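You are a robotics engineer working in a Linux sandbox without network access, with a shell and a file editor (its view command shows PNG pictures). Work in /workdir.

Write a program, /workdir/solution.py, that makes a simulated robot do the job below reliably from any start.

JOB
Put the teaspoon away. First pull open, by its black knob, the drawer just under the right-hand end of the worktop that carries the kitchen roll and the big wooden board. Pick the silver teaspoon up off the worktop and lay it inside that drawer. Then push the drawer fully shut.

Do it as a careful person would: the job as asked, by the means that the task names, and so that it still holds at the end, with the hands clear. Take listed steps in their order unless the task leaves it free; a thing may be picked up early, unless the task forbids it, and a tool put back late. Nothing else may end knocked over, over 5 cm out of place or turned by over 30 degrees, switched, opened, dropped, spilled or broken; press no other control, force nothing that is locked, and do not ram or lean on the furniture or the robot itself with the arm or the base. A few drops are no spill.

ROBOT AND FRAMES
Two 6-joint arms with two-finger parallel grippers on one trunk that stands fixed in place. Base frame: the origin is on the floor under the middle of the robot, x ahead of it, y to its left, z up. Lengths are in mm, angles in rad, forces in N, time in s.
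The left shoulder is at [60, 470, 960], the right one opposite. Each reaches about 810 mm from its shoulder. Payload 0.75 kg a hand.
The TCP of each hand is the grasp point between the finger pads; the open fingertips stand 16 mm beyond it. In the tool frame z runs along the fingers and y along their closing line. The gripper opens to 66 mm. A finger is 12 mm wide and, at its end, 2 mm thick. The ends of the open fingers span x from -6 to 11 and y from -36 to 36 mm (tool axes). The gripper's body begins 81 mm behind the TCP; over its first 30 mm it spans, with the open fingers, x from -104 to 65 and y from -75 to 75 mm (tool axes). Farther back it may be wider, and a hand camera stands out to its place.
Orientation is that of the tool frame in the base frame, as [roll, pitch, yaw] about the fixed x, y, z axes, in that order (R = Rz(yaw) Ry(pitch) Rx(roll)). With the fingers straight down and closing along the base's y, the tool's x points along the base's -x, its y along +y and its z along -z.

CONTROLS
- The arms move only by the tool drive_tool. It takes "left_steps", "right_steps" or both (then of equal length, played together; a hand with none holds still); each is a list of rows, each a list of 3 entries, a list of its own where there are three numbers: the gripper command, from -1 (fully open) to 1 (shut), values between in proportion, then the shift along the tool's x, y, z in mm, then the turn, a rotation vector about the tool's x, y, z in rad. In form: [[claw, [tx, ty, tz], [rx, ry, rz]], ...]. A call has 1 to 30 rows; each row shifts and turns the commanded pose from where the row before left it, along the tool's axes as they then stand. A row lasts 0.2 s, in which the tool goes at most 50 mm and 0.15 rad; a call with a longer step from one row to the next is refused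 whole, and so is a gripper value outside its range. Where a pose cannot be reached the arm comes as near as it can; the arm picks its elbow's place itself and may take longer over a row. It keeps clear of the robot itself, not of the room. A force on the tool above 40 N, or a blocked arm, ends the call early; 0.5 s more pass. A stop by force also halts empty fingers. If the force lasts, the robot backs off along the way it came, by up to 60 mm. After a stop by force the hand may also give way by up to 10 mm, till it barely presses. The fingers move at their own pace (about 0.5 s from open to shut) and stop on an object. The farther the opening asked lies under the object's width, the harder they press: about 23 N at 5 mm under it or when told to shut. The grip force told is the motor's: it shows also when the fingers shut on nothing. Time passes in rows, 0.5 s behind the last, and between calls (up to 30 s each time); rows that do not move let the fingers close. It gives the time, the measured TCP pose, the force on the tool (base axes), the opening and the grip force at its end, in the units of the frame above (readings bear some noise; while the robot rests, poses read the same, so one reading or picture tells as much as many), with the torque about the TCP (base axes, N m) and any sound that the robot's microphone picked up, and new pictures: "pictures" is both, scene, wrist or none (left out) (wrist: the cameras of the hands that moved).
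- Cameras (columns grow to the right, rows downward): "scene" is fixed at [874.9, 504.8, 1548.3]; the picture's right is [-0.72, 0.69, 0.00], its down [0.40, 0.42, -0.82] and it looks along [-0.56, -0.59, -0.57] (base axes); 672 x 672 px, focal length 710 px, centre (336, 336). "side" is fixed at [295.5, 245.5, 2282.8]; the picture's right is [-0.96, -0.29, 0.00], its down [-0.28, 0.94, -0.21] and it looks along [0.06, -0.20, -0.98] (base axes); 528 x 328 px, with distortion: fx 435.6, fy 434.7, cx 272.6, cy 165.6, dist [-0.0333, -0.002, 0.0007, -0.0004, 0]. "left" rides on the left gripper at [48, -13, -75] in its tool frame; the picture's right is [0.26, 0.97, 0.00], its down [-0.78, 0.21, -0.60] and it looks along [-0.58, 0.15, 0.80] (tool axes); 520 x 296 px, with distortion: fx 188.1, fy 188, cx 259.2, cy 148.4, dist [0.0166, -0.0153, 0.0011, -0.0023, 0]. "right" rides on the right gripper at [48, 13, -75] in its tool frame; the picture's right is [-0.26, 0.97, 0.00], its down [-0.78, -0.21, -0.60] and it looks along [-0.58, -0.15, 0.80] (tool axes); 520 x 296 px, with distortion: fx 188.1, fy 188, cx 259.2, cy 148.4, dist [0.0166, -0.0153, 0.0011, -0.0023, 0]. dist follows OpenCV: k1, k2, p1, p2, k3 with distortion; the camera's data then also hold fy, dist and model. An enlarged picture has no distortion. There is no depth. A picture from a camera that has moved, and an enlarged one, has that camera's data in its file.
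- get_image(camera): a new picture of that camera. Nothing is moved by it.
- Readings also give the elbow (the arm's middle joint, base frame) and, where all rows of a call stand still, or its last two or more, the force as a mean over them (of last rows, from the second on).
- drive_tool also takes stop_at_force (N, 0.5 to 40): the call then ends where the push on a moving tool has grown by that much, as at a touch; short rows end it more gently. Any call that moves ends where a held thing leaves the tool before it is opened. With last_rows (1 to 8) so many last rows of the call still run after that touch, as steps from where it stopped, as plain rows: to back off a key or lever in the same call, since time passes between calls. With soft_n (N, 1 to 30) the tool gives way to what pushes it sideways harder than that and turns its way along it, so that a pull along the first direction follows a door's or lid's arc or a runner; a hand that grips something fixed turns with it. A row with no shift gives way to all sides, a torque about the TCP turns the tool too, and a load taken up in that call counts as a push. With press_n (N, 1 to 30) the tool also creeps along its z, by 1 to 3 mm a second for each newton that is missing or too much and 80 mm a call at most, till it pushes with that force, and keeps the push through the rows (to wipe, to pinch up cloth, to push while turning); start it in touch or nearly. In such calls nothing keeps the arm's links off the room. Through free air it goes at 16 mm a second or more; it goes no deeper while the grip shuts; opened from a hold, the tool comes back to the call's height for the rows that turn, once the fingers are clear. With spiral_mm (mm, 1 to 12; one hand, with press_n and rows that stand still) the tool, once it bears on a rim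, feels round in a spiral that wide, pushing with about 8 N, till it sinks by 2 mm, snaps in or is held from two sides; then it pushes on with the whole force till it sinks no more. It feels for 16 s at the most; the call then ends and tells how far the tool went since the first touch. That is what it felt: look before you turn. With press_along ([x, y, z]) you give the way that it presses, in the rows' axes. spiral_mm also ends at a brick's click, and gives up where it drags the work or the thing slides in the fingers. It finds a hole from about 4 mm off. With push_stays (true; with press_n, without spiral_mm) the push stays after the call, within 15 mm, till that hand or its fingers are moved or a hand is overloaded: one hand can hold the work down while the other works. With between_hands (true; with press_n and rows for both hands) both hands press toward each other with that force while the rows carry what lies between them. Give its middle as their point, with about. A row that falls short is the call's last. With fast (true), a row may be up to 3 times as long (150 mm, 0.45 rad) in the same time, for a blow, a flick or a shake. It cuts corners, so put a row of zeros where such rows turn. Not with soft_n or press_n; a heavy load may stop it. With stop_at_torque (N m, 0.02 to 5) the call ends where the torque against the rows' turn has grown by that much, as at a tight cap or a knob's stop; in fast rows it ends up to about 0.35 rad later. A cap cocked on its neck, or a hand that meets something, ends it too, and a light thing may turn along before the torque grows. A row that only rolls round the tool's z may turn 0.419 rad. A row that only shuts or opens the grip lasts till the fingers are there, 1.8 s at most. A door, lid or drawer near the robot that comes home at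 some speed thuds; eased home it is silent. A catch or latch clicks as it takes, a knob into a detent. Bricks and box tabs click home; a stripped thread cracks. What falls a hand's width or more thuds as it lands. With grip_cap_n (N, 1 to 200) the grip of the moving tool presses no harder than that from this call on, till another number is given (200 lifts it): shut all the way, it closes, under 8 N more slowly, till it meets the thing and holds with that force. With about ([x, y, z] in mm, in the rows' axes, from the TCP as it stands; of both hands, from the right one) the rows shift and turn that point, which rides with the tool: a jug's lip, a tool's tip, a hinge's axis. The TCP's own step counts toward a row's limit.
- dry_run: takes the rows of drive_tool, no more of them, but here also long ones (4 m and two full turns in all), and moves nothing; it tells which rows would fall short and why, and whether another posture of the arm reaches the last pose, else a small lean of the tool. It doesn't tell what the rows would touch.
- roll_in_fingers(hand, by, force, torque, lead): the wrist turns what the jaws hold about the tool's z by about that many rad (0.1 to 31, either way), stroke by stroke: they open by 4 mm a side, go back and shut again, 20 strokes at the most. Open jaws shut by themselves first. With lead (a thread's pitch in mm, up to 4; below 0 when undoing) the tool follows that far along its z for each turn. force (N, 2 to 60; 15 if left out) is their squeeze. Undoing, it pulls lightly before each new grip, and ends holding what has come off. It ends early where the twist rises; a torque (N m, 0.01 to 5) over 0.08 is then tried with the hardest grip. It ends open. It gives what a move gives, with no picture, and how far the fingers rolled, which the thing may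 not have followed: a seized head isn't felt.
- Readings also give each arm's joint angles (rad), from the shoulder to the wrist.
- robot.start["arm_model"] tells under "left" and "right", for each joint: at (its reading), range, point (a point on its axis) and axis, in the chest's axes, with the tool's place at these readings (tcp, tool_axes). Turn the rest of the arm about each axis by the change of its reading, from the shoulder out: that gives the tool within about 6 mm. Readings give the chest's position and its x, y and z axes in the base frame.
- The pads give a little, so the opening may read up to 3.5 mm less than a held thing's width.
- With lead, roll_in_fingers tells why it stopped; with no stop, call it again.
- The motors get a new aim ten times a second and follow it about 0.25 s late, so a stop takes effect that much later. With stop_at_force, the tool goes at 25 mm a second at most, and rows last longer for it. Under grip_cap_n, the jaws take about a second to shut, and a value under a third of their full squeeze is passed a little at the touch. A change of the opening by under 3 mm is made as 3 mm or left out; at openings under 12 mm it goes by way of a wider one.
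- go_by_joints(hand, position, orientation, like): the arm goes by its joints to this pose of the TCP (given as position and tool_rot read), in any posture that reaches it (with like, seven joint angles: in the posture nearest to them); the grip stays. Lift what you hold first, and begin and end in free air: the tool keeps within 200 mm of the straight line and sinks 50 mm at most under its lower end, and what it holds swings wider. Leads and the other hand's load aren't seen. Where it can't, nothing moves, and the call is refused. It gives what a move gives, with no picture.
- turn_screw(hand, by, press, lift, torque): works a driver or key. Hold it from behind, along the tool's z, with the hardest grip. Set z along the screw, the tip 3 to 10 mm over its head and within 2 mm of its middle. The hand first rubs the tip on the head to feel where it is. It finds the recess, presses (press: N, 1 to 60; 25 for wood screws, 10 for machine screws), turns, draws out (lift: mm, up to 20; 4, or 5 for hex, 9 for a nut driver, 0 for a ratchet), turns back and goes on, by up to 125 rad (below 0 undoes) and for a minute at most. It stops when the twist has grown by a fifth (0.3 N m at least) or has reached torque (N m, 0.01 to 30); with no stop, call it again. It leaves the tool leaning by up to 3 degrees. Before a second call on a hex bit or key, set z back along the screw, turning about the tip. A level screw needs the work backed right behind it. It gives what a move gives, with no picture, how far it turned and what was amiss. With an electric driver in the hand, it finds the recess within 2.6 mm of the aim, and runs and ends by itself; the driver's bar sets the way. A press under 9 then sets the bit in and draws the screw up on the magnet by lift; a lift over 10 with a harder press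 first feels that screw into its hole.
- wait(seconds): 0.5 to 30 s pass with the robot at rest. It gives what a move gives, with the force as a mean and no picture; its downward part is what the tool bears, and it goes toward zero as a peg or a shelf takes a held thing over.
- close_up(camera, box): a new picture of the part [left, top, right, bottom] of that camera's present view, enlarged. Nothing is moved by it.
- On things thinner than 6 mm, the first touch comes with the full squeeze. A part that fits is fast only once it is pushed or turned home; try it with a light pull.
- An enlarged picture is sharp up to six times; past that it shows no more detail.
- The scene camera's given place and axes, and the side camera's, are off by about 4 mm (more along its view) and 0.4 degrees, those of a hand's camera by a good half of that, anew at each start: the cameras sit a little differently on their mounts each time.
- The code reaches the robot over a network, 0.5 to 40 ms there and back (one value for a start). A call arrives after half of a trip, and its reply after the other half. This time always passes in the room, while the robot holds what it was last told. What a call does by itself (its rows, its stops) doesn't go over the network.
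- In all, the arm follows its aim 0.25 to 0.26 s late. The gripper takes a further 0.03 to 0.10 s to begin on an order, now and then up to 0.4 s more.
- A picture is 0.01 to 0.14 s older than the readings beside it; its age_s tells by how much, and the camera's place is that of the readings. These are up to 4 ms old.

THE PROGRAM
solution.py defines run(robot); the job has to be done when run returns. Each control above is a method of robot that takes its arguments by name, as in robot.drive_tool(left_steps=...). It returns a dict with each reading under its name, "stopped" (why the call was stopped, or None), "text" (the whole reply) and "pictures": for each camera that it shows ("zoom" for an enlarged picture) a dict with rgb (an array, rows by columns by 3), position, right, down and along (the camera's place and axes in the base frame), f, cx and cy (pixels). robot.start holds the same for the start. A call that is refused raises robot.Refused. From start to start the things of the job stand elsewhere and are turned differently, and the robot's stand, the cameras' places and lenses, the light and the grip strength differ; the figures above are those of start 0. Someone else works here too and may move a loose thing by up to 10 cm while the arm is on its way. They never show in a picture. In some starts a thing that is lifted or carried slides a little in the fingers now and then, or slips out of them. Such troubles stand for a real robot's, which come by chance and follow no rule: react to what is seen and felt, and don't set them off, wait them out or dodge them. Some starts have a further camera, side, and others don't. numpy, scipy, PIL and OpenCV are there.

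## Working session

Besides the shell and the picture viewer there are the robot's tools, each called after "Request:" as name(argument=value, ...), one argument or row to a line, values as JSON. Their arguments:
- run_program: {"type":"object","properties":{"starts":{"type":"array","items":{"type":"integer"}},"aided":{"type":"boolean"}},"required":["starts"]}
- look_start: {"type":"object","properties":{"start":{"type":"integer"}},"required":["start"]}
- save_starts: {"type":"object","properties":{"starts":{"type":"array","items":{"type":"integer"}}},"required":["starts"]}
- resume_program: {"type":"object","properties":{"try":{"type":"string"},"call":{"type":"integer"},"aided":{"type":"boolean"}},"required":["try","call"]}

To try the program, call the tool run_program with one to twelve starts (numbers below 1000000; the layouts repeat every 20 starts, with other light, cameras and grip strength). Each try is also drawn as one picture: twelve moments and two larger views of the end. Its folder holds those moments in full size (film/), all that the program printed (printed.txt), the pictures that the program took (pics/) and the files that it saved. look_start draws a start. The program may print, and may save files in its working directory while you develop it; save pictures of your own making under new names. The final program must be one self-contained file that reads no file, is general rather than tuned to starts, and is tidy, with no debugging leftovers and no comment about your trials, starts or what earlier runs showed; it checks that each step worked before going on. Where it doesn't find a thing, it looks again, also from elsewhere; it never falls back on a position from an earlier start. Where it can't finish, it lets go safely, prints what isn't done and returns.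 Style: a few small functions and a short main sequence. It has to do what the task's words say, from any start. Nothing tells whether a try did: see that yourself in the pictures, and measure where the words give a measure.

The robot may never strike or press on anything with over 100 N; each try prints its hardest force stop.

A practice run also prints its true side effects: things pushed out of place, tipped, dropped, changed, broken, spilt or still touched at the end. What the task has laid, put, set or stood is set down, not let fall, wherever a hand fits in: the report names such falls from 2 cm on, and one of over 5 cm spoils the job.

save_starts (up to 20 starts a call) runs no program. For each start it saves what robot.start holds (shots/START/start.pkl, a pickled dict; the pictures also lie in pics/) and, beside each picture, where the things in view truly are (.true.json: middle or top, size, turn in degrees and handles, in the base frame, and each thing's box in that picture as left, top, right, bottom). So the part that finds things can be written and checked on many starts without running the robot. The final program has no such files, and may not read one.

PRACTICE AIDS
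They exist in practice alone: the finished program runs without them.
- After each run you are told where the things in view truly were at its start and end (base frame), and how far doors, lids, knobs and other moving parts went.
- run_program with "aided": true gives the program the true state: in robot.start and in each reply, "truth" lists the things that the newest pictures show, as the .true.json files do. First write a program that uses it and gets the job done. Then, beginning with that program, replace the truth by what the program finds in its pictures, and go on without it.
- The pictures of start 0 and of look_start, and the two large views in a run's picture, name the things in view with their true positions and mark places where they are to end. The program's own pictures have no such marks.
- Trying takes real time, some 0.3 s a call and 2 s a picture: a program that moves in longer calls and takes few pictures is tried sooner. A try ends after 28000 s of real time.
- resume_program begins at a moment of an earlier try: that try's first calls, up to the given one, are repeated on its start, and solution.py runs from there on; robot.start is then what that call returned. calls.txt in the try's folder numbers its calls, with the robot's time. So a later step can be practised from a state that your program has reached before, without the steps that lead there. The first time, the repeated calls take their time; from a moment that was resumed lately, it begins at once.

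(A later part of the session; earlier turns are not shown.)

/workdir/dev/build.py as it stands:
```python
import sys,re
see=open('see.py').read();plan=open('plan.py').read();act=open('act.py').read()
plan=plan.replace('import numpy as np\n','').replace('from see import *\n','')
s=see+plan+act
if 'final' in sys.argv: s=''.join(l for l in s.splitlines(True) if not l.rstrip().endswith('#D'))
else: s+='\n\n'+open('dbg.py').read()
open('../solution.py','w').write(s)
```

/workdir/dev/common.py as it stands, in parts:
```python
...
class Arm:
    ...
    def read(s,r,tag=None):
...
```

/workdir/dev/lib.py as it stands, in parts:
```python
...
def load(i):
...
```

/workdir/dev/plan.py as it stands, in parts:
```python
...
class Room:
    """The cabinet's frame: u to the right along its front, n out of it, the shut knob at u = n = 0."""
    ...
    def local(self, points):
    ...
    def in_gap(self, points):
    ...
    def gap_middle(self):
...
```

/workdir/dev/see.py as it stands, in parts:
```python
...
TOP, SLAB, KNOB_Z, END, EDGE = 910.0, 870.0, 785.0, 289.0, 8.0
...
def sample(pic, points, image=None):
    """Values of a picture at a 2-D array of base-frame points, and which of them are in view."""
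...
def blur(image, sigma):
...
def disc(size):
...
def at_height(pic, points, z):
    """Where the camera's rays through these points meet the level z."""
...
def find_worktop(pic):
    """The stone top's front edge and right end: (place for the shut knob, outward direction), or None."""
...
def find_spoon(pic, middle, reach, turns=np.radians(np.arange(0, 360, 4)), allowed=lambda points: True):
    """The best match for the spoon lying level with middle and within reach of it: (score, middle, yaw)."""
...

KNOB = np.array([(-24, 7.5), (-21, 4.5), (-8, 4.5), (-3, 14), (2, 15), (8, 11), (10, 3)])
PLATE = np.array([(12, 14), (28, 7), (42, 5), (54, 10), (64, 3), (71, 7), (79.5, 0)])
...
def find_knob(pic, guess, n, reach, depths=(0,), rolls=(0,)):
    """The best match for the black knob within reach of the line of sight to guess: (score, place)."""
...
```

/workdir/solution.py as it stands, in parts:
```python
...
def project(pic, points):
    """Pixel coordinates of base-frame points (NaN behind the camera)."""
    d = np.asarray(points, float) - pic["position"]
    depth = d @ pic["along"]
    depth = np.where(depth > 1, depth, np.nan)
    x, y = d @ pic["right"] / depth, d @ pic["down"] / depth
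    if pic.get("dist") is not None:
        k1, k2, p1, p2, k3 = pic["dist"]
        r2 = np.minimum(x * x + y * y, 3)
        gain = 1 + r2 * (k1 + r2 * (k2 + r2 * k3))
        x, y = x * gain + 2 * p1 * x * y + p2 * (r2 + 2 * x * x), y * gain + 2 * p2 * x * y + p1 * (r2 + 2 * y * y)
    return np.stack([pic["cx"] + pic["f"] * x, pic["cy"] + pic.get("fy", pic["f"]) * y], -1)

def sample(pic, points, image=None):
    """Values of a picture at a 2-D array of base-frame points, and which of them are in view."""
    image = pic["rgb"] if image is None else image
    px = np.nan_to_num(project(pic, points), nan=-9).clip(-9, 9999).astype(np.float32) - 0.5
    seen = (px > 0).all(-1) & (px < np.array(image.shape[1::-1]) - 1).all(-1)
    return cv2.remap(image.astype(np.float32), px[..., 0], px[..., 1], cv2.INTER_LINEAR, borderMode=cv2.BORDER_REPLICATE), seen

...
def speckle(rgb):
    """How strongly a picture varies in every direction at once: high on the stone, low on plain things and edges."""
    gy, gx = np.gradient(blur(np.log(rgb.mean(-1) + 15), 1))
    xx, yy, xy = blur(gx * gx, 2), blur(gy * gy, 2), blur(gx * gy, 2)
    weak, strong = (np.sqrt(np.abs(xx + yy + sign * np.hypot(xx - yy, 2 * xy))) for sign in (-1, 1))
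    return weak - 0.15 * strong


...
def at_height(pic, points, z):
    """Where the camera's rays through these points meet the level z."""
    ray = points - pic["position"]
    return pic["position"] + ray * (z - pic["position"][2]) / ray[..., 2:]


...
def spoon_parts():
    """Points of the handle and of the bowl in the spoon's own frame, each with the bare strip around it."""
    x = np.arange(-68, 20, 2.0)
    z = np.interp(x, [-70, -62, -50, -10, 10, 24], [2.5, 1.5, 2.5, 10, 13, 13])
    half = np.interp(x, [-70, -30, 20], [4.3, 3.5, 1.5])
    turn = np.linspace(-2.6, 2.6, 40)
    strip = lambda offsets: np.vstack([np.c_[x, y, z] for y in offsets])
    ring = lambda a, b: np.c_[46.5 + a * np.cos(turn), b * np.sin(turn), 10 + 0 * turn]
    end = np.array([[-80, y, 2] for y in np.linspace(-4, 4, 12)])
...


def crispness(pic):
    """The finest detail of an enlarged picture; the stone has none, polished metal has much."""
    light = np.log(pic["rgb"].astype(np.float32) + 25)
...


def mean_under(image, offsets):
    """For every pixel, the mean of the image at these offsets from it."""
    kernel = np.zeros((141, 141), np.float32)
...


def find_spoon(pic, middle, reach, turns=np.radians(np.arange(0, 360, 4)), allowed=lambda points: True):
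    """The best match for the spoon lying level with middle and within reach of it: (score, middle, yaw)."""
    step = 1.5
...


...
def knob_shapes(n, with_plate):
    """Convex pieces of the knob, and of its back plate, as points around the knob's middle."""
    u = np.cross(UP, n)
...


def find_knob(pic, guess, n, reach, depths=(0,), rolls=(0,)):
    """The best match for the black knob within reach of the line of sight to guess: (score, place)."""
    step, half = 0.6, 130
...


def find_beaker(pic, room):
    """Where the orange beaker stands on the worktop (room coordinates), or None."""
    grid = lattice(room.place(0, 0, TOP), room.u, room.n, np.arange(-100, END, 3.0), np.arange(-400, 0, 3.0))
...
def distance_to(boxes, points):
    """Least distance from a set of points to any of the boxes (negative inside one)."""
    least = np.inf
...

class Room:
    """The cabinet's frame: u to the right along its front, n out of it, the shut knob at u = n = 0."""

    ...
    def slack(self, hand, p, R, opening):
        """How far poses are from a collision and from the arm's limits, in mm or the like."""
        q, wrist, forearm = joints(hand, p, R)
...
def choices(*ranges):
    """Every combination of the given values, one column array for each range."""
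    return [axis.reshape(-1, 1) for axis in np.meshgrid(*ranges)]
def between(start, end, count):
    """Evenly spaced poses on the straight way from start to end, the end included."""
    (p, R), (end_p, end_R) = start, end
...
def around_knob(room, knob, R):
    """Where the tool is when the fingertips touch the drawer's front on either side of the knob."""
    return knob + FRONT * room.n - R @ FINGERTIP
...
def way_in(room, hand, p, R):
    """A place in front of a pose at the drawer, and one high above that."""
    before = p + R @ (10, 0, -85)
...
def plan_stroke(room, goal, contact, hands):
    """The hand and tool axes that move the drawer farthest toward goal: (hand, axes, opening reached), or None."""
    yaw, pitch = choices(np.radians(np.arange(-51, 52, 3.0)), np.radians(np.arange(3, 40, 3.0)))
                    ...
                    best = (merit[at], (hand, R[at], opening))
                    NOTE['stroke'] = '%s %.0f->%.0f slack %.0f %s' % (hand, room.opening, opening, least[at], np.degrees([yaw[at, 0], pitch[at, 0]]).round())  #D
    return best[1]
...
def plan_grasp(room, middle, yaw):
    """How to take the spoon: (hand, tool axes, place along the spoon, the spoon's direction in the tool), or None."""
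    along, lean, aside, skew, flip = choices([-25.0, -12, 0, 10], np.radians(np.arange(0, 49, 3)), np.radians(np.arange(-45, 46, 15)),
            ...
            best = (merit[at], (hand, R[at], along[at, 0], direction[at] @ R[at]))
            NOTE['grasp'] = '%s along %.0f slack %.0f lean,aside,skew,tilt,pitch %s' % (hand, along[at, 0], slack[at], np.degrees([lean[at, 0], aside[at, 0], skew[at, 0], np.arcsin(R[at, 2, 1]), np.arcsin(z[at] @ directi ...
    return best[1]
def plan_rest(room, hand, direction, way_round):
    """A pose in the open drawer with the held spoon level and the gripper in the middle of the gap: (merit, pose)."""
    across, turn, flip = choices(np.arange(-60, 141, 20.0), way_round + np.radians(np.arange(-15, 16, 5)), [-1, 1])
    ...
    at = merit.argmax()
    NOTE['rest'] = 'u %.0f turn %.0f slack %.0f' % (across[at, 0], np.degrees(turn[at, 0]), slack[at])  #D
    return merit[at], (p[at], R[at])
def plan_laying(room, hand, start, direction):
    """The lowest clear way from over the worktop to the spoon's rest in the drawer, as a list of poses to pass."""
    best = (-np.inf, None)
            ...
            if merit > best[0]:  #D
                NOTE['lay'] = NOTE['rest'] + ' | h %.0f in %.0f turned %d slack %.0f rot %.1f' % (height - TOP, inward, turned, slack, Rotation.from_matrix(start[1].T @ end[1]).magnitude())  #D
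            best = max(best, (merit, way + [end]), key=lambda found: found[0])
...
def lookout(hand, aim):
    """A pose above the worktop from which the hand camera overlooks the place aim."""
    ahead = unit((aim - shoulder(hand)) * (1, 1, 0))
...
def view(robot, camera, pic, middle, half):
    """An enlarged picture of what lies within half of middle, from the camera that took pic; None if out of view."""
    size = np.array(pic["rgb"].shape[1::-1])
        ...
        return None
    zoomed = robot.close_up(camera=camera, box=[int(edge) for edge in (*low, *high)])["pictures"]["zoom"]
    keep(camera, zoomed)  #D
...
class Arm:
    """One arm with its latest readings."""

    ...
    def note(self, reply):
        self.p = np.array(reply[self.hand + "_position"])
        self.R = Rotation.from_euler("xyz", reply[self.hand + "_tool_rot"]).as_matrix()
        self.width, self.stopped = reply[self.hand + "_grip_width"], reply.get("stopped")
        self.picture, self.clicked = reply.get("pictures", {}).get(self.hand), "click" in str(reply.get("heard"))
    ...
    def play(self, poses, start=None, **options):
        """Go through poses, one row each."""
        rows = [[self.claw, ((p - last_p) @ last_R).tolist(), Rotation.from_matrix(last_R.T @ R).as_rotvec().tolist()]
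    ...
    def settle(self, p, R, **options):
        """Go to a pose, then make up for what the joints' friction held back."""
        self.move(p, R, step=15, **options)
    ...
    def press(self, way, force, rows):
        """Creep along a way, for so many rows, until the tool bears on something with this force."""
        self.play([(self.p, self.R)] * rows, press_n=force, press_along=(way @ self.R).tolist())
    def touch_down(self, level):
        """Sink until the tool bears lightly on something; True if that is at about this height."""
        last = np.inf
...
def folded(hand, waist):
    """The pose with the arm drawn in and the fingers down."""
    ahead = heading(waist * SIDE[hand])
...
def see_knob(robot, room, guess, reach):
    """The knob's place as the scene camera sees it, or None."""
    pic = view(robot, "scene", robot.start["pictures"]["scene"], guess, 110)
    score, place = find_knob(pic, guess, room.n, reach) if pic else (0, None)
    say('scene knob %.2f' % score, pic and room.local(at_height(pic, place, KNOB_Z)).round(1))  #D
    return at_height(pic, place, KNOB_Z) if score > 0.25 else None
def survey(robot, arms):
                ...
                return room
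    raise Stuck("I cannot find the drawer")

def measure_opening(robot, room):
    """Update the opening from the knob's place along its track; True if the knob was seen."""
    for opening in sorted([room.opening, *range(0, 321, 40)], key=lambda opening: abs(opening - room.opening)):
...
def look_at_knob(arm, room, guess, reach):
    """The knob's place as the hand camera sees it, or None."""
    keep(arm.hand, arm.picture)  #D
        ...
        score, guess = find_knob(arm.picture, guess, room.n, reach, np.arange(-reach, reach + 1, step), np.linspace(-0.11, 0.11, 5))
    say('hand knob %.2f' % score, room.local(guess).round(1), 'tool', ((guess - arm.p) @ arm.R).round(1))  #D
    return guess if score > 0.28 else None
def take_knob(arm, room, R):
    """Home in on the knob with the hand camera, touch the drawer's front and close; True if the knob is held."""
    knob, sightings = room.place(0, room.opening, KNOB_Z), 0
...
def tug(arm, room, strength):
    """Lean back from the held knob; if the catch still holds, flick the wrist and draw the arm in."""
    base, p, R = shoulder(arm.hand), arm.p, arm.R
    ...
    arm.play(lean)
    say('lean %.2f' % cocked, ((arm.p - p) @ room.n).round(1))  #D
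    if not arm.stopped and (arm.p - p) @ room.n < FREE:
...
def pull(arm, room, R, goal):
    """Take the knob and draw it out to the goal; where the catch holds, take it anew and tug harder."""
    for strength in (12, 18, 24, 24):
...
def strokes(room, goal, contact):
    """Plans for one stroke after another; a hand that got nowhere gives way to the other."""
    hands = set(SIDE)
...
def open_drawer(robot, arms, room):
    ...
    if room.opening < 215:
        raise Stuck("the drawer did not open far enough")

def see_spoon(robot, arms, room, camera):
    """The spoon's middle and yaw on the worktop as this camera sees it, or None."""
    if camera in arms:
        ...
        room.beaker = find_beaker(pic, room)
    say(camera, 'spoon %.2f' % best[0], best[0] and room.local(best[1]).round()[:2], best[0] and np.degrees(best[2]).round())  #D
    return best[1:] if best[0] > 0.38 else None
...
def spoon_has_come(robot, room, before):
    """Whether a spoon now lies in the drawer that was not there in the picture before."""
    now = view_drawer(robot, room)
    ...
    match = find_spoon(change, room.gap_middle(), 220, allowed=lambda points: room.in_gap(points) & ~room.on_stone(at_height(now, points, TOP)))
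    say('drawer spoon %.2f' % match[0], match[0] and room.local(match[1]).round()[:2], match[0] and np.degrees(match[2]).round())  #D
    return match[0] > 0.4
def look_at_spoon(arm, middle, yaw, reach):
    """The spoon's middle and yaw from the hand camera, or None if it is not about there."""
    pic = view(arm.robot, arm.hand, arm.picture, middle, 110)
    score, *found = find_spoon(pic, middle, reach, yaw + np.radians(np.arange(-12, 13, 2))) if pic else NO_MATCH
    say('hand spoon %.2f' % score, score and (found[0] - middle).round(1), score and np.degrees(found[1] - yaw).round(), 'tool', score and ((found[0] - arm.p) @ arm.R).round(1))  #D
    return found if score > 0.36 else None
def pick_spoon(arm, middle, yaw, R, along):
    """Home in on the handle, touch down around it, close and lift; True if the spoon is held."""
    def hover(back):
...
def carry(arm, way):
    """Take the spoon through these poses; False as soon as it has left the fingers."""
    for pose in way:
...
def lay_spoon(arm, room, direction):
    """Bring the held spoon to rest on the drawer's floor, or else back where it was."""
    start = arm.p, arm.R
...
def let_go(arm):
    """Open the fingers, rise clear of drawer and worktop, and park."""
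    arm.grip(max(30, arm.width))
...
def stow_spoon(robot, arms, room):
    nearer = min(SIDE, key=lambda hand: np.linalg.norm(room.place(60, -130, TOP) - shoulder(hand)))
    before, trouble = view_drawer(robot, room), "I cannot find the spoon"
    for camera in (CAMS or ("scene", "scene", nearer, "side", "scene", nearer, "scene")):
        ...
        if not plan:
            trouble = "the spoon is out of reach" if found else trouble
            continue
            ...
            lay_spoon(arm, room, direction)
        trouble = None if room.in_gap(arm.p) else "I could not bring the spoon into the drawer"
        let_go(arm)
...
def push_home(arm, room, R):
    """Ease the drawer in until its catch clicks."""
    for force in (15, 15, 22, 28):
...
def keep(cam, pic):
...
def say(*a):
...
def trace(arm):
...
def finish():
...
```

```bash
cd /workdir/dev && python3 - <<'E'
import re
s=open('see.py').read()
s=s.replace('''KNOB = np.array([(-24''','''def changes(before, now):
    """Where a picture differs from an earlier one by more than a small shift explains, with a margin around."""
    old, new = blur(before["rgb"], 1), blur(now["rgb"], 1)
    excess = np.abs(new - new.clip(cv2.erode(old, disc(9)), cv2.dilate(old, disc(9)))).max(-1)
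    return cv2.dilate(np.uint8(blur(excess, 1.5) > 25), disc(31))


KNOB = np.array([(-24''')
open('see.py','w').write(s)
E
cat > t30.py <<'E'
from lib import *
from plan import *
for run in ['035_start16','036_start0','036_start3']:
    L=pickle.load(open('/workdir/runs/%s/log.pkl'%run,'rb'))
    found=find_worktop(L[0]['pic']); pic=L[1]['pic']
    s,place=find_knob(pic,found[0],found[1],14)
    room=Room(at_height(pic,place,KNOB_Z),found[1]); room.opening={'035_start16':238,'036_start0':277,'036_start3':283}[run]
    pairs=[(i,j) for i in range(len(L)) for j in range(i+1,len(L)) if L[i]['cam']==L[j]['cam']=='scene' and i>3 and L[i]['pic']['f']==L[j]['pic']['f'] and L[i]['pic']['cx']==L[j]['pic']['cx'] and np.allclose(L[i]['pic']['along'],L[j]['pic']['along'])]
    for i,j in pairs:
        for tag,b,n in (('pos',L[i]['pic'],L[j]['pic']),('rev',L[j]['pic'],L[i]['pic']),('shift',{**L[i]['pic'],'rgb':np.roll(L[i]['pic']['rgb'],3,0)},L[i]['pic'])):
            ch=changes(b,n)
            m=find_spoon(n,room.gap_middle(),220,allowed=lambda P: room.in_gap(P)&(sample(n,P,ch)[0]>0))
            print(run,i,j,tag,'%.2f'%m[0],m[0] and room.local(m[1]).round()[:2],ch.mean().round(3))
E
python3 t30.py
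```

```text
035_start16 13 18 pos 0.57 [ 76. 125.] 0.028
035_start16 13 18 rev 0.00 0.0 0.026
035_start16 13 18 shift 0.00 0 0.0
036_start0 11 19 pos 0.67 [ 94. 139.] 0.041
036_start0 11 19 rev 0.00 [ 29. 132.] 0.043
036_start0 11 19 shift 0.00 0 0.0
036_start3 6 14 pos 0.85 [ 41. 142.] 0.026
036_start3 6 14 rev 0.00 [ 58. 132.] 0.024
036_start3 6 14 shift 0.00 0 0.0
```

```bash
cd /workdir/dev && mkdir -p v2 && cp see.py plan.py act.py v2/ && cat > see.py <<'E'
"""Put the teaspoon away: open the drawer by its knob, lay the spoon inside and push the drawer shut.

Lengths are in mm and angles in rad. A pose is a pair (p, R): the TCP's place and the tool's axes as columns.
"""
import itertools

import cv2
import numpy as np
from scipy.spatial.transform import Rotation

UP = np.array([0, 0, 1.0])
NO_MATCH = (0, None, None)

# The furniture. Where it stands is found in the pictures.
TOP, SLAB, KNOB_Z, FLOOR = 910.0, 870.0, 785.0, 736.0  # heights: worktop, its underside, knob, drawer's floor
END, EDGE = 289.0, 8.0  # from the shut knob to the worktop's right-hand end, and out to its front edge
FRONT = -10.5  # from the knob's middle out to where the fingertips meet the drawer's front
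FREE = 20.0  # opening beyond which the drawer no longer draws itself shut
KNOB = np.array([(-24, 7.5), (-21, 4.5), (-8, 4.5), (-3, 14), (2, 15), (8, 11), (10, 3)])  # (along its axis, radius)
PLATE = np.array([(12, 14), (28, 7), (42, 5), (54, 10), (64, 3), (71, 7), (79.5, 0)])  # (sideways, half height)

# The robot.
SIDE = {"left": -1, "right": 1}
UPPER, FORE, HAND, CRANK = 305.9, 300.0, 200.0, 0.1974  # link lengths and the upper arm's crank angle
LOW = np.array([-3.05, -1.81, 0.2, -3.05, 0.15, -3.05])
HIGH = np.array([3.05, 1.22, 3.1, 3.05, 2.19, 3.05])
STAND = ((-240, -600, 0), (170, 600, 833))
FINGERTIP, SPOON_IN_HAND = np.array([5, 0, 16.0]), np.array([0, 0, 6.0])
CLEAR = 1130.0  # height at which a hand travels over everything within its reach
NOTE = {}  #D


# ---------------------------------------------------------------- geometry

def unit(v):
    return v / np.linalg.norm(v, axis=-1, keepdims=True)


def dot(a, b):
    return (a * b).sum(-1)


def heading(angle):
    return np.stack([np.cos(angle), np.sin(angle), 0 * angle], -1)


def frame(y, z):
    return np.stack([np.cross(y, z), y, z], -1)


def turned(rotvec):
    return Rotation.from_rotvec(rotvec).as_matrix()


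def turn_between(R, end_R):
    """The rotation vector, in R's own axes, that leads from R to end_R."""
    return Rotation.from_matrix(R.T @ end_R).as_rotvec()


def between(start, end, count):
    """Evenly spaced poses on the straight way from start to end, the end included."""
    (p, R), (end_p, end_R) = start, end
    turn = turn_between(R, end_R)
    return [(p + part * (end_p - p), R @ turned(part * turn)) for part in np.arange(1, count + 1) / count]


def lattice(origin, a, b, along_a, along_b):
    return origin + along_a[None, :, None] * a + along_b[:, None, None] * b


def best_of(matches):
    return max(matches, key=lambda match: match[0])


# ---------------------------------------------------------------- finding things in pictures

def project(pic, points):
    """Pixel coordinates of base-frame points (NaN behind the camera)."""
    d = np.asarray(points, float) - pic["position"]
    depth = d @ pic["along"]
    depth = np.where(depth > 1, depth, np.nan)
    x, y = d @ pic["right"] / depth, d @ pic["down"] / depth
    if pic.get("dist") is not None:
        k1, k2, p1, p2, k3 = pic["dist"]
        r2 = np.minimum(x * x + y * y, 3)
        gain = 1 + r2 * (k1 + r2 * (k2 + r2 * k3))
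        x, y = x * gain + 2 * p1 * x * y + p2 * (r2 + 2 * x * x), y * gain + 2 * p2 * x * y + p1 * (r2 + 2 * y * y)
    return np.stack([pic["cx"] + pic["f"] * x, pic["cy"] + pic.get("fy", pic["f"]) * y], -1)


def sample(pic, points, image=None):
    """Values of a picture at a 2-D array of base-frame points, and which of them are in view."""
    image = np.float32(pic["rgb"] if image is None else image)
    px = np.nan_to_num(project(pic, points), nan=-9).clip(-9, 9999).astype(np.float32) - 0.5
    seen = (px > 0).all(-1) & (px < np.array(image.shape[1::-1]) - 1).all(-1)
    return cv2.remap(image, px[..., 0], px[..., 1], cv2.INTER_LINEAR, borderMode=cv2.BORDER_REPLICATE), seen


def at_height(pic, points, z):
    """Where the camera's rays through these points meet the level z."""
    ray = points - pic["position"]
    return pic["position"] + ray * (z - pic["position"][2]) / ray[..., 2:]


def blur(image, sigma):
    return cv2.GaussianBlur(image.astype(np.float32), (0, 0), sigma)


def disc(size):
    return cv2.getStructuringElement(cv2.MORPH_ELLIPSE, (size, size))


def warmth(rgb):
    return (rgb[..., 0] - rgb[..., 2]) / (rgb[..., 0] + rgb[..., 2] + 20)


def speckle(rgb):
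    """How strongly a picture varies in every direction at once: high on the stone, low on plain things and edges."""
    gy, gx = np.gradient(blur(np.log(rgb.mean(-1) + 15), 1))
    xx, yy, xy = blur(gx * gx, 2), blur(gy * gy, 2), blur(gx * gy, 2)
    weak, strong = (np.sqrt(np.abs(xx + yy + sign * np.hypot(xx - yy, 2 * xy))) for sign in (-1, 1))
    return weak - 0.15 * strong


def crispness(rgb):
    """The finest detail of an enlarged picture; the stone has none, polished metal has much."""
    light = np.log(np.float32(rgb) + 25)
    fine = blur(np.linalg.norm(blur(light, 0.9) - blur(light, 1.7), axis=-1), 1.5)
    return (np.log(fine / np.median(fine) + 1e-3) / np.log(5)).clip(0, 1)


def changes(before, now):
    """Where a picture differs from an earlier one by more than a small shift explains, with a margin around."""
    old, new = blur(before["rgb"], 1), blur(now["rgb"], 1)
    excess = np.abs(new - new.clip(cv2.erode(old, disc(9)), cv2.dilate(old, disc(9)))).max(-1)
    return cv2.dilate(np.uint8(blur(excess, 1.5) > 25), disc(31))


def front_edge(points, facing):
    """The longest straight run of rim points that faces the robot: (its point nearest the origin, normal), or None."""
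    on_edge = np.zeros(len(points), bool)
    for angle in np.radians(np.arange(90, 270, 0.5)):
        offset = np.where(np.cos(facing - angle) > 0.9, points @ heading(angle), np.nan)
        votes, bins = np.histogram(offset, np.arange(-900, -150, 2.0))
        near = np.abs(offset - bins[np.convolve(votes, np.ones(3), "same").argmax()] - 1) < 4
        on_edge = max(on_edge, near, key=np.sum)
    if on_edge.sum() < 35:
        return None
    dx, dy, x, y = cv2.fitLine(points[on_edge, :2].astype(np.float32), cv2.DIST_HUBER, 1, 0.01, 0.001).ravel()
    n = np.array([dy, -dx, 0.0]) * np.sign(dx * y - dy * x)
    return n * (np.array([x, y, 0]) @ n), n


def right_end(pic, top, front, n):
    """The front corner of the worktop's right-hand end, from the points of its top."""
    u = np.cross(UP, n)
    depth = ((front - top) @ n) // 9
    rough = np.percentile([(top[depth == row] @ u).max() for row in range(2, 30) if (depth == row).any()], 70)
    across = rough + np.arange(-55, 55, 1.0)
    level = TOP - 3 if pic["position"] @ u < rough else SLAB
    rgb, seen = sample(pic, lattice(front + UP * level, u, n, across, np.arange(-330, -10, 2.0)))
    change = np.linalg.norm(np.gradient(cv2.GaussianBlur(np.log(rgb + 15), (0, 0), 0.8, sigmaY=4), axis=1), axis=-1)
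    return front + u * across[(np.sqrt(change.clip(0, 0.15)) * seen).sum(0).argmax()]


def find_worktop(pic):
    """From the speckled stone over the wooden cabinet: (place to expect the shut knob, outward direction), or None."""
    grid = lattice(UP * TOP, heading(0), heading(np.pi / 2), np.arange(200, 1200, 3.0), np.arange(-1000, 800, 3.0))
    rgb, seen = sample(pic, grid)
    stone = blur(((speckle(rgb) - 0.003) / 0.005).clip(0, 1) * (warmth(rgb) < 0.22) * seen, 2) > 0.5
    stone = cv2.morphologyEx(np.uint8(stone), cv2.MORPH_OPEN, disc(15))
    count, labels, stats, _ = cv2.connectedComponentsWithStats(stone)
    if count < 2 or stats[1:, -1].max() < 2500:
        return None
    stone = labels == 1 + stats[1:, -1].argmax()
    wood = np.uint8(blur(warmth(rgb), 0.7) > 0.3)
    rim = (wood > cv2.erode(wood, disc(3))) & (cv2.dilate(np.uint8(stone), disc(13)) > 0) & seen
    edge = front_edge(at_height(pic, grid[rim], SLAB), np.arctan2(*np.gradient(blur(wood, 2)))[rim])
    if not edge:
        return None
    front, n = edge
    return right_end(pic, grid[stone], front, n) - END * np.cross(UP, n) - EDGE * n + KNOB_Z * UP, n


def knob_shapes(n, with_plate):
    """Convex pieces of the knob, and of its back plate, as points around the knob's middle."""
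    u = np.cross(UP, n)
    turn = np.linspace(0, 2 * np.pi, 24)[:, None]
    rings = [out * n + radius * (np.cos(turn) * u + np.sin(turn) * UP) for out, radius in KNOB]
    outline = np.vstack([PLATE[::-1] * (-1, 1), PLATE])
    bars = [np.array([x * u + sign * half * UP + KNOB[0, 0] * n for sign in (-1, 1)]) for x, half in outline]
    rows = [rings, bars] if with_plate else [rings[1:]]
    return [np.vstack(pair) for row in rows for pair in zip(row, row[1:])]


def find_knob(pic, guess, n, reach, depths=(0,), rolls=(0,)):
    """The best match for the black knob within reach of the line of sight to guess: (score, place)."""
    step, half = 0.6, 130
    eye = pic["position"]
    sight, distance = unit(guess - eye), np.linalg.norm(guess - eye)
    a = unit(np.cross(sight, UP))
    b = np.cross(sight, a)
    span = step * np.arange(-half - reach // step, half + reach // step + 1)
    grid = lattice(guess, a, b, span, span)
    rgb, seen = sample(pic, grid)
    if not seen.any():
        return 0, guess
    red = (rgb[..., 0] - rgb[..., 2]).clip(0)
    dark = np.where(seen, 1 / (1 + (red / (0.3 * np.percentile(red[seen], 75) + 1)) ** 2), 0.5).astype(np.float32)
    pieces, matches = knob_shapes(n, len(depths) > 1), []
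    for depth, roll in itertools.product(depths, rolls):
        shape, axes = np.zeros((2 * half + 1,) * 2, np.uint8), turned(roll * sight) @ np.c_[a, b]
        for piece in pieces:
            rays = piece + (distance + depth) * sight
            flat = rays @ axes * distance / (rays @ sight)[:, None] / step + half
            cv2.fillConvexPoly(shape, cv2.convexHull(np.int32(flat * 16)), 1, shift=4)
        kernel = blur(shape, 1) - blur(shape, 6)
        score = cv2.matchTemplate(dark, 2 * kernel / np.abs(kernel).sum(), cv2.TM_CCORR)
        row, col = np.unravel_index(score.argmax(), score.shape)
        matches.append((score.max(), eye + (distance + depth) * unit(grid[row + half, col + half] - eye)))
    return best_of(matches)


def spoon_parts():
    """Points of the handle and of the bowl in the spoon's own frame, each with the bare strip around it."""
    x = np.arange(-68, 20, 2.0)
    z = np.interp(x, [-70, -62, -50, -10, 10, 24], [2.5, 1.5, 2.5, 10, 13, 13])
    half = np.interp(x, [-70, -30, 20], [4.3, 3.5, 1.5])
    turn = np.linspace(-2.6, 2.6, 40)
    handle = [np.c_[x, y, z] for y in (-half, 0 * half, half, -half - 6, half + 6)]
    end = np.array([[-80, y, 2] for y in np.linspace(-4, 4, 12)])
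    bowl = [np.c_[46.5 + a * np.cos(turn), b * np.sin(turn), 10 + 0 * turn]
            for a, b in ((23, 14), (20, 11), (13, 7), (31, 22))]
    return [(np.vstack(handle[:3]), np.vstack(handle[3:] + [end])), (np.vstack(bowl[:3]), bowl[3])]


def mean_under(image, offsets):
    """For every pixel, the mean of the image at these offsets from it."""
    kernel = np.zeros((141, 141), np.float32)
    cols, rows = (offsets + 70).round().astype(int).clip(0, 140).T
    np.add.at(kernel, (rows, cols), 1 / len(offsets))
    return cv2.filter2D(image.astype(np.float32), -1, kernel, borderType=cv2.BORDER_CONSTANT)


def find_spoon(pic, middle, reach, yaws=np.radians(range(0, 360, 4)), allowed=lambda points: True):
    """The best match for the spoon lying level with middle and within reach of it: (score, middle, yaw)."""
    step = 1.5
    span = np.arange(-reach - 100, reach + 100, step)
    grid = lattice(middle, heading(0), heading(np.pi / 2), span, span)
    rgb, seen = sample(pic, grid)
    inside = (np.linalg.norm(grid - middle, axis=-1) < reach) & seen & allowed(grid)
    if not inside.any():
        return NO_MATCH
    crisp = sample(pic, grid, crispness(pic["rgb"]))[0] * seen
    tint = blur(np.log(rgb + 15), 1.5)
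    tint -= np.median(tint[inside], 0)
    unlike_ground = np.abs(tint.mean(-1)) / 0.6 + np.abs(tint[..., 0] - tint[..., 2]) / 0.35 - 0.6
    busy = np.maximum(crisp, unlike_ground.clip(0, 1) * seen)
    matches = []
    for yaw in yaws:
        axes, score = np.array([heading(yaw), heading(yaw + np.pi / 2), UP]), inside
        for part in spoon_parts():
            metal, ground = (at_height(pic, middle + points @ axes, middle[2]) - middle for points in part)
            contrast = mean_under(crisp, metal[:, :2] / step) - mean_under(busy, ground[:, :2] / step)
            score = score * np.sqrt(contrast.clip(0))
        at = np.unravel_index(score.argmax(), score.shape)
        matches.append((score[at], grid[at], yaw))
    return best_of(matches)


def find_beaker(pic, room):
    """Where the orange beaker stands on the worktop (room coordinates), or None."""
    grid = lattice(room.place(0, 0, TOP), room.u, room.n, np.arange(-100, END, 3.0), np.arange(-400, 0, 3.0))
    rgb, seen = sample(pic, grid)
    inside = grid[cv2.erode(np.uint8((warmth(rgb) > 0.3) & seen), disc(13), borderValue=0) > 0]
    if not len(inside):
        return None
    distance = np.linalg.norm(inside - pic["position"], axis=-1)
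    return room.local(inside[distance < distance.min() + 10].mean(0))[:2]
E
cat > plan.py <<'E'
import numpy as np
from see import *


# ---------------------------------------------------------------- planning poses

def shoulder(hand):
    return np.array([60, -470 * SIDE[hand], 960.0])


def outward(hand, p):
    """The level direction from the shoulder toward p."""
    return unit((p - shoulder(hand)) * (1, 1, 0))


def joints(hand, p, R):
    """Joint angles for tool poses, with the wrist's place from the shoulder and the forearm's direction."""
    y, z = R[..., 1], R[..., 2]
    wrist = p - HAND * z - shoulder(hand)
    span = np.linalg.norm(wrist, axis=-1)
    waist = np.arctan2(wrist[..., 1], wrist[..., 0])
    spread = np.arccos(np.clip((UPPER**2 + span**2 - FORE**2) / (2 * UPPER * span), -1, 1))
    upper = np.arccos(wrist[..., 2] / span) - spread
    elbow = np.arccos(np.clip((span**2 - UPPER**2 - FORE**2) / (2 * UPPER * FORE), -1, 1))
    forearm = np.sin(upper + elbow)[..., None] * heading(waist) + np.cos(upper + elbow)[..., None] * UP
    side = np.cross(UP, heading(waist))
    below = np.cross(side, forearm)
    twist = np.arctan2(dot(z, side), dot(z, below))
    hinge = np.cos(twist)[..., None] * side - np.sin(twist)[..., None] * below
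    bend = np.arccos(np.clip(dot(z, forearm), -1, 1))
    roll = np.arctan2(dot(y, np.cross(z, hinge)), dot(y, hinge))
    sign = SIDE[hand]
    return np.stack([sign * waist, upper - CRANK, elbow + CRANK, sign * twist, bend, sign * roll], -1), wrist, forearm


def box_points(low, high, counts):
    return np.stack(np.meshgrid(*map(np.linspace, low, high, counts)), -1).reshape(-1, 3)


GRIPPER = np.vstack([box_points((-22, -45, -50), (27, 45, -50), (2, 3, 1)),  # fingers
                     box_points((-25, -75, -100), (28, 75, -72), (2, 5, 2)),  # rail
                     box_points((-104, -23, -160), (-55, 23, -100), (2, 2, 2)),  # motor
                     box_points((64, -22, -88), (64, 22, -66), (1, 2, 2)),  # camera
                     box_points((-24, -24, -220), (24, 24, -130), (2, 2, 3))])  # wrist


def distance_to(boxes, points):
    """Least distance from a set of points to any of the boxes (negative inside one)."""
    least = np.inf
    for low, high in boxes:
        excess = np.maximum(low - points, points - high)
        least = np.minimum(least, (np.linalg.norm(excess.clip(0), axis=-1) + excess.max(-1).clip(None, 0)).min(-1))
    return least


class Room:
    """The cabinet's frame: u to the right along its front, n out of it, the shut knob at u = n = 0."""

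    def __init__(self, knob, n):
        self.n, self.u = n, np.cross(UP, n)
        self.origin, self.axes = knob * (1, 1, 0), np.c_[self.u, n, UP]
        self.opening, self.beaker = 0.0, None

    def place(self, u, n, z):
        return self.origin + self.axes @ (u, n, z)

    def local(self, points):
        return (points - self.origin) @ self.axes

    def on_stone(self, points):
        u, n, _ = np.moveaxis(self.local(points), -1, 0)
        return (u > -125) & (u < END - 20) & (n > -340) & (n < EDGE)

    def in_gap(self, points):
        """Whether points lie in or over the open part of the drawer."""
        u, n, _ = np.moveaxis(self.local(points), -1, 0)
        return (abs(u) < 230) & (n > EDGE) & (n < self.opening - 32)

    def gap_middle(self):
        return self.place(0, (EDGE + self.opening - 32) / 2, FLOOR)

    def boxes(self, opening):
        boxes = [((-1500, -600, SLAB), (END, EDGE, TOP)),  # worktop
                 ((-1500, -600, 0), (260, -15, SLAB)),  # cabinet
                 ((-1500, -600, TOP), (-140, -60, 952)),  # board
                 ((-140, -600, TOP), (260, -370, 1260)),  # things along the wall
                 ((-245, opening - 32, 710), (245, opening - 10, 860)),  # drawer's front, floor and sides
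                 ((-245, 0, 710), (245, opening - 10, FLOOR)),
                 ((-245, 0, 710), (-232, opening, 855)),
                 ((232, 0, 710), (245, opening, 855))]
        if self.beaker is not None:
            boxes.append(((*(self.beaker - 32), TOP), (*(self.beaker + 32), 995)))
        return boxes

    def slack(self, hand, p, R, opening):
        """How far poses are from a collision and from the arm's limits, in mm or the like."""
        q, wrist, forearm = joints(hand, p, R)
        least = np.minimum(400 * np.minimum(q - LOW, HIGH - q).min(-1), 1.5 * (604 - np.linalg.norm(wrist, axis=-1)))
        gripper = p[..., None, :] + GRIPPER @ np.swapaxes(R, -1, -2)
        bone = (shoulder(hand) + wrist)[..., None, :] - forearm[..., None, :] * np.linspace(30, FORE, 7)[:, None]
        for points, radius in ((gripper, 0), (bone, 25)):
            gap = np.minimum(distance_to(self.boxes(opening), self.local(points)), distance_to([STAND], points))
            least = np.minimum(least, gap - radius)
        return least


def choices(*ranges):
    """Every combination of the given values, one column array for each range."""
    return [axis.reshape(-1, 1) for axis in np.meshgrid(*ranges)]


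def folded(hand, waist):
    """The pose with the arm drawn in and the fingers down."""
    ahead = heading(waist * SIDE[hand])
    return shoulder(hand) + 200 * ahead + 150 * UP, frame(np.cross(UP, ahead), -UP)


def raised(hand, p, R):
    """The pose with the whole arm tipped up about the shoulder until the tool is clear."""
    reach = p - shoulder(hand)
    angle = np.arcsin((CLEAR - shoulder(hand)[2]) / np.linalg.norm(reach)) - np.arcsin(unit(reach)[2])
    turn = turned(max(angle, 0) * unit(np.cross(reach - HAND * R[:, 2], UP)))
    return shoulder(hand) + turn @ reach, turn @ R


def lookout(hand, aim):
    """A pose above the worktop from which the hand camera overlooks the place aim."""
    ahead = outward(hand, aim)
    return shoulder(hand) + 450 * ahead + 170 * UP, frame(np.cross(UP, ahead), unit(0.25 * ahead - UP))


def around_knob(room, knob, R):
    """Where the tool is when the fingertips touch the drawer's front on either side of the knob."""
    return knob + FRONT * room.n - R @ FINGERTIP


def on_knob(room, hand, opening, R):
    return around_knob(room, room.place(0, opening, KNOB_Z), R)


def on_panel(room, hand, opening, R):
    return around_knob(room, room.place(130 * SIDE[hand], opening, KNOB_Z), R)


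def way_in(hand, p, R):
    """A place in front of a pose at the drawer, and one high above that."""
    before = p + R @ (10, 0, -85)
    return before, before + 360 * UP - 40 * outward(hand, before)


def widest_opening(room):
    """How far the drawer can come out before its front nears the robot's own stand."""
    corner = min(room.place(side, -10, 0)[0] for side in (-245, 245))
    return min(285, (corner - STAND[1][0] - 8) / -room.n[0])


def plan_stroke(room, goal, contact, hands):
    """The hand and tool axes that move the drawer farthest toward goal: (hand, axes, opening reached), or None."""
    yaw, pitch = choices(np.radians(range(-51, 52, 3)), np.radians(range(3, 40, 3)))
    z = np.cos(pitch) * (np.sin(yaw) * room.u - np.cos(yaw) * room.n) - np.sin(pitch) * UP
    R = frame(unit(np.cross(room.n, z)), z)
    plans = [(-np.inf, None)]
    for hand in hands:
        bend = joints(hand, contact(room, hand, room.opening, R), R)[0][:, 4]
        awkward = 50 * np.hypot(yaw + 0.6 * SIDE[hand], pitch - 0.26)[:, 0] + 600 * (0.4 - bend).clip(0)
        slack = np.inf
        for opening in np.linspace(room.opening, goal, 10):
            p = contact(room, hand, opening, R)
            before, above = way_in(hand, p, R)
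            way = np.min([room.slack(hand, before + part * (above - before), R, opening) for part in (0, 0.4, 1)], 0)
            slack = np.minimum(slack, room.slack(hand, p, R, opening))
            if opening == room.opening:
                slack = np.minimum(slack, way)
            elif opening == goal or abs(opening - goal) > 55:
                least = np.minimum(slack, way)
                merit = abs(opening - room.opening) + 12 * least.clip(None, 20) - awkward
                at = merit.argmax()
                if least[at] > -5:
                    if merit[at] > best_of(plans)[0]: NOTE['stroke'] = '%s %.0f->%.0f slack %.0f %s' % (hand, room.opening, opening, least[at], np.degrees([yaw[at, 0], pitch[at, 0]]).round())  #D
                    plans.append((merit[at], (hand, R[at], opening)))
    return best_of(plans)[1]


def on_handle(middle, yaw, along):
    return middle + along * heading(yaw) + UP * np.interp(along, [-50, -10, 10], [2.5, 10, 13])


def plan_grasp(room, middle, yaw):
    """How to take the spoon: (hand, tool axes, place along the spoon, the spoon's direction in the tool), or None."""
    along, lean, aside, skew, flip = choices([-25.0, -12, 0, 10], np.radians(range(0, 49, 3)),
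                                             np.radians(range(-45, 46, 15)), np.radians(range(-20, 21, 10)), [-1, 1])
    plans = [(-np.inf, None)]
    for hand in SIDE:
        x, y, _ = outward(hand, middle)
        z = np.sin(lean) * heading(np.arctan2(y, x) + aside[:, 0]) - np.cos(lean) * UP
        direction = heading(yaw + skew[:, 0])
        R = frame(flip * unit(np.cross(z, direction)), z)
        p = on_handle(middle, yaw, along) - R @ SPOON_IN_HAND
        slack = np.min([room.slack(hand, p - back * z, R, room.opening) for back in (0, 40, 80, 130)], 0)
        awkward = (lean + 1.5 * np.abs(R[:, 2, 1:2]) + 0.7 * np.abs(skew) + np.abs(along + 5) / 100)[:, 0]
        awkward += (np.abs(joints(hand, p, R)[0][:, 5]) - 1.8).clip(0)
        merit = slack.clip(None, 12) + 0.7 * slack.clip(None, 28) - 15 * awkward
        at = merit.argmax()
        if slack[at] > 2:
            if merit[at] > best_of(plans)[0]: NOTE['grasp'] = '%s along %.0f slack %.0f lean,aside,skew,tilt,pitch %s' % (hand, along[at, 0], slack[at], np.degrees([lean[at, 0], aside[at, 0], skew[at, 0], np.arcsin(R[at, 2, 1]), np.arcsin(z[at] @ direction[at])]).round())  #D
            plans.append((merit[at], (hand, R[at], along[at, 0], direction[at] @ R[at])))
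    return best_of(plans)[1]


def plan_rest(room, hand, direction, way_round):
    """A pose in the open drawer with the held spoon level and the gripper in the middle of the gap: (merit, pose)."""
    across, turn, flip = choices(range(-60, 141, 20), way_round + np.radians(range(-15, 16, 5)), [-1, 1])
    level = np.cos(turn) * room.u + np.sin(turn) * room.n
    R = frame(flip * np.cross(UP, level), level) @ frame(np.array([0, 1.0, 0]), direction).T
    p = room.gap_middle() + 10 * UP + across * room.u - R @ SPOON_IN_HAND
    slack = np.min([room.slack(hand, p + rise * UP, R, room.opening) for rise in (0, 50, 100, 150, 220)], 0)
    merit = slack.clip(None, 30) - (np.abs(across - 80) / 20 + 5 * np.abs(np.sin(turn)))[:, 0]
    at = np.where(R[:, 2, 2] < 0, merit, -np.inf).argmax()
    NOTE['rest'] = 'u %.0f turn %.0f slack %.0f' % (across[at, 0], np.degrees(turn[at, 0]), slack[at])  #D
    return merit[at], (p[at], R[at])


def plan_laying(room, hand, start, direction):
    """The lowest clear way from over the worktop to the spoon's rest in the drawer, as a list of poses to pass."""
    plans = []
    for way_round in (0, np.pi):
        rest_merit, end = plan_rest(room, hand, direction, way_round)
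        rest_merit -= 2 * np.linalg.norm(turn_between(start[1], end[1]))
        turning = [start] + between(start, end, 2)
        for lift, inward, stage in itertools.product((55, 80, 120, 170), (0, 40, 80), (0, 1, 2)):
            lifted, over = np.r_[start[0][:2], TOP + lift], np.r_[end[0][:2], TOP + lift]
            way = [(lifted - inward * outward(hand, lifted), start[1]), (over, turning[stage][1]), (over, end[1])]
            p, R = map(np.array, zip(*[pose for a, b in zip([start] + way, way) for pose in between(a, b, 10)]))
            slack = room.slack(hand, p, R, room.opening).min()
            plans.append((rest_merit + min(slack, 22) - lift / 20 - inward / 40 + stage / 2, way + [end]))
            if best_of(plans) is plans[-1]: NOTE['lay'] = NOTE['rest'] + ' | h %.0f in %.0f turned %d slack %.0f rot %.1f' % (lift, inward, stage, slack, Rotation.from_matrix(start[1].T @ end[1]).magnitude())  #D
    return best_of(plans)[1]
E
cat > act.py <<'E'


# ---------------------------------------------------------------- moving and looking

class Stuck(Exception):
    """A step cannot be finished; the hands are empty and clear when this is raised."""


class Arm:
    """One arm with its latest readings."""

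    def __init__(self, robot, hand):
        self.robot, self.hand, self.claw = robot, hand, -1.0
        self.note(robot.start)

    def note(self, reply):
        self.p = np.array(reply[self.hand + "_position"])
        self.R = Rotation.from_euler("xyz", reply[self.hand + "_tool_rot"]).as_matrix()
        self.width, self.stopped = reply[self.hand + "_grip_width"], reply.get("stopped")
        self.picture, self.clicked = reply.get("pictures", {}).get(self.hand), "click" in str(reply.get("heard"))
        self.reply = reply  #D
        trace(self)  #D

    def play(self, poses, start=None, **options):
        """Go through poses, one row each."""
        rows = [[self.claw, ((p - last_p) @ last_R).tolist(), turn_between(last_R, R).tolist()]
                for (last_p, last_R), (p, R) in zip([start or (self.p, self.R)] + poses, poses)]
        self.note(self.robot.drive_tool(**{self.hand + "_steps": rows}, **options))

    def move(self, p, R=None, step=25, width=None, **options):
        """Go straight to a pose, by about step a row."""
        R = self.R if R is None else R
        self.claw = self.claw if width is None else 1 - width / 33
        rows = max(1, np.linalg.norm(p - self.p) / step, np.linalg.norm(turn_between(self.R, R)) / 0.1)
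        self.play(between((self.p, self.R), (p, R), min(30, int(np.ceil(rows)))), **options)

    def settle(self, p, R, width=None):
        """Go to a pose, then make up for what the joints' friction held back."""
        self.move(p, R, step=15, width=width)
        if not self.stopped and np.linalg.norm(p - self.p) > 3:
            self.move(p, R, step=8)

    def grip(self, width):
        self.move(self.p, width=width)

    def press(self, way, force, rows):
        """Creep along a way, for so many rows, until the tool bears on something with this force."""
        self.play([(self.p, self.R)] * rows, press_n=force, press_along=(way @ self.R).tolist())

    def touch_down(self, level):
        """Sink until the tool bears lightly on something; True if that is at about this height."""
        last = np.inf
        while last - self.p[2] > 3 and self.p[2] > level - 20:
            last = self.p[2]
            self.press(-UP, 3, int(np.clip((last - level) / 2, 6, 30)))
        return abs(self.p[2] - level) < 15

    def by_joints(self, p, R, retries=2):
        """Go by the joints; where no way is found, go a little of it straight and ask again."""
        try:
            self.note(self.robot.go_by_joints(hand=self.hand, position=p.tolist(),
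                                              orientation=Rotation.from_matrix(R).as_euler("xyz").tolist(),
                                              like=np.insert(joints(self.hand, p, R)[0], 2, 0).tolist()))
        except self.robot.Refused:
            say('REFUSED', retries, joints(self.hand, p, R)[0])  #D
            if not retries:
                raise
            self.move(*between((self.p, self.R), (p, R), 5)[0])
            self.by_joints(p, R, retries - 1)

    def swing(self, p, R):
        """Go through free air; a wide turn is made with the arm folded."""
        now, then = (joints(self.hand, *pose)[0][0] for pose in ((self.p, self.R), (p, R)))
        if abs(then - now) > 1.2:
            self.by_joints(*folded(self.hand, (now + then) / 2))
        self.by_joints(p, R)

    def rise(self):
        self.move(*raised(self.hand, self.p, self.R))

    def park(self, waist=-0.8):
        self.swing(*folded(self.hand, waist))


def view(robot, camera, pic, middle, half):
    """An enlarged picture of what lies within half of middle, from the camera that took pic; None if out of view."""
    centre, radius = project(pic, middle), half * pic["f"] / np.linalg.norm(middle - pic["position"])
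    low, high = np.clip([centre - radius, centre + radius], 0, pic["rgb"].shape[1::-1])
    if not (high - low > 30).all():
        return None
    keep(camera, zoomed := robot.close_up(camera=camera, box=[int(edge) for edge in (*low, *high)])["pictures"]["zoom"]); return zoomed  #D
    return robot.close_up(camera=camera, box=[int(edge) for edge in (*low, *high)])["pictures"]["zoom"]


def scene_view(robot, middle, half):
    return view(robot, "scene", robot.start["pictures"]["scene"], middle, half)


def see_knob(robot, room, guess, reach):
    """The knob's place as the scene camera sees it, or None."""
    pic = scene_view(robot, guess, 110)
    score, place = find_knob(pic, guess, room.n, reach) if pic else (0, None)
    say('scene knob %.2f' % score, pic and room.local(at_height(pic, place, KNOB_Z)).round(1))  #D
    return at_height(pic, place, KNOB_Z) if score > 0.25 else None


def survey(robot, arms):
    """With the arms out of the cameras' way, find the worktop and the knob under its right-hand end."""
    for arm in arms.values():
        arm.rise()
    for waist in (-0.8, 0.0, -1.3):
        for arm in arms.values():
            arm.park(waist)
        for camera in [name for name in ("scene", "side") if name in robot.start["pictures"]]:
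            pic = robot.get_image(camera=camera)["pictures"][camera]
            keep(camera, pic)  #D
            found = find_worktop(pic)
            knob = see_knob(robot, Room(*found), found[0], 14) if found else None
            if knob is not None:
                room = Room(knob, found[1])
                room.beaker = find_beaker(pic, room)
                NOTE['room'] = room  #D
                return room
    raise Stuck("I cannot find the drawer")


# ---------------------------------------------------------------- the drawer

def measure_opening(robot, room):
    """Update the opening from the knob's place along its track; True if the knob was seen."""
    for opening in sorted([room.opening, *range(0, 321, 40)], key=lambda opening: abs(opening - room.opening)):
        knob = see_knob(robot, room, room.place(0, opening, KNOB_Z), 25)
        if knob is not None and abs(room.local(knob)[0]) < 10:
            room.opening = room.local(knob)[1]
            return True
    return False


def strokes(room, goal, contact):
    """Plans for one stroke after another; a hand that got nowhere gives way to the other."""
    hands = list(SIDE)
    for _ in range(6):
        plan = plan_stroke(room, goal, contact, hands) or plan_stroke(room, goal, contact, SIDE)
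        if not plan:
            return
        say('stroke', NOTE['stroke'])  #D
        opening = room.opening
        yield plan
        hands = [hand for hand in SIDE if hand != plan[0] or abs(room.opening - opening) > FREE]


def come_before(arm, p, R, width):
    before, above = way_in(arm.hand, p, R)
    arm.swing(above, R)
    arm.move(before, R, width=width)
    arm.move(before, R, pictures="wrist")


def back_away(arm):
    (before, above), R = way_in(arm.hand, arm.p, arm.R), arm.R
    arm.move(before, R, step=15)
    arm.move(above, R)
    arm.park()


def look_at_knob(arm, room, guess, reach):
    """The knob's place as the hand camera sees it, or None."""
    keep(arm.hand, arm.picture)  #D
    for reach, step in ((reach, 6), (6, 2)):
        depths = np.arange(-reach, reach + 1, step)
        score, guess = find_knob(arm.picture, guess, room.n, reach, depths, np.linspace(-0.11, 0.11, 5))
    say('hand knob %.2f' % score, room.local(guess).round(1), 'tool', ((guess - arm.p) @ arm.R).round(1))  #D
    return guess if score > 0.28 else None


def holds_knob(arm):
    return 20 < arm.width < 34


def take_knob(arm, room, R):
    """Home in on the knob with the hand camera, touch the drawer's front and close; True if the knob is held."""
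    knob, sightings = room.place(0, room.opening, KNOB_Z), 0
    for _ in range(8):
        seen = look_at_knob(arm, room, knob, 18 if sightings else 54)
        if seen is None:
            arm.move(arm.p + R @ (10, 0, -20), R, step=8, pictures="wrist")
            continue
        knob, sightings = seen, sightings + 1
        grasp = around_knob(room, knob, R)
        if (np.abs((grasp - arm.p) @ room.axes) < (2.5, 22, 3)).all() or sightings == 5:
            break
        arm.move(grasp + (30 if sightings == 1 else 16) * room.n, R, step=8, pictures="wrist")
    if seen is None:
        return False
    arm.press(-room.n, 5, int(np.clip((arm.p - grasp) @ room.n / 2.5 + 3, 4, 16)))
    arm.grip(0)
    say('held', arm.width, 'tool', ((knob - arm.p) @ arm.R).round(1))  #D
    return holds_knob(arm)


def tug(arm, room, strength):
    """Lean back from the held knob; if the catch still holds, flick the wrist and draw the arm in."""
    base, p, R = shoulder(arm.hand), arm.p, arm.R
    knob, out = p + R @ FINGERTIP - FRONT * room.n, outward(arm.hand, p)
    sideways = np.cross(out, room.n)[2]

    def pose(waist, wrist, draw):
        swing, flick = turned(waist * sideways * UP), turned(-wrist * abs(sideways) * R[:, 1])
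        return base + swing @ (knob + flick @ (p - knob) - draw * out - base), swing @ flick @ R

    def gained():
        return (arm.p - p) @ room.n

    within_limit = [w for w in np.arange(-0.2, 0, 0.01) if joints(arm.hand, *pose(0, w, 0))[0][1] < HIGH[1] - 0.015]
    lean = [pose(0.085 * min(1, row / 3), min(within_limit, default=0) * row / 5, 0) for row in range(1, 6)]
    arm.play(lean)
    say('lean %.2f' % min(within_limit, default=0), gained().round(1))  #D
    if not arm.stopped and gained() < FREE:
        arm.play([pose(0.1, 0, 0), pose(0.12, 0.2, strength - 20 * out @ room.n)], start=lean[-1], fast=True)
        say('tug', strength, gained().round(1))  #D
    if arm.stopped and holds_knob(arm) and gained() > 6:
        arm.move(arm.p + 49 * room.n, step=50)
        say('follow', gained().round(1))  #D


def pull(arm, room, R, goal):
    """Take the knob and draw it out to the goal; where the catch holds, take it anew and tug harder."""
    for strength in (12, 18, 24, 24):
        if not take_knob(arm, room, R):
            return
        shut = arm.p - room.opening * room.n
        if room.opening < FREE:
            tug(arm, room, strength)
        if holds_knob(arm) and (arm.p - shut) @ room.n > FREE:
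            for _ in range(3):
                arm.move(arm.p + (goal - (arm.p - shut) @ room.n) * room.n, R, step=12, soft_n=8)
                room.opening = (arm.p - shut) @ room.n
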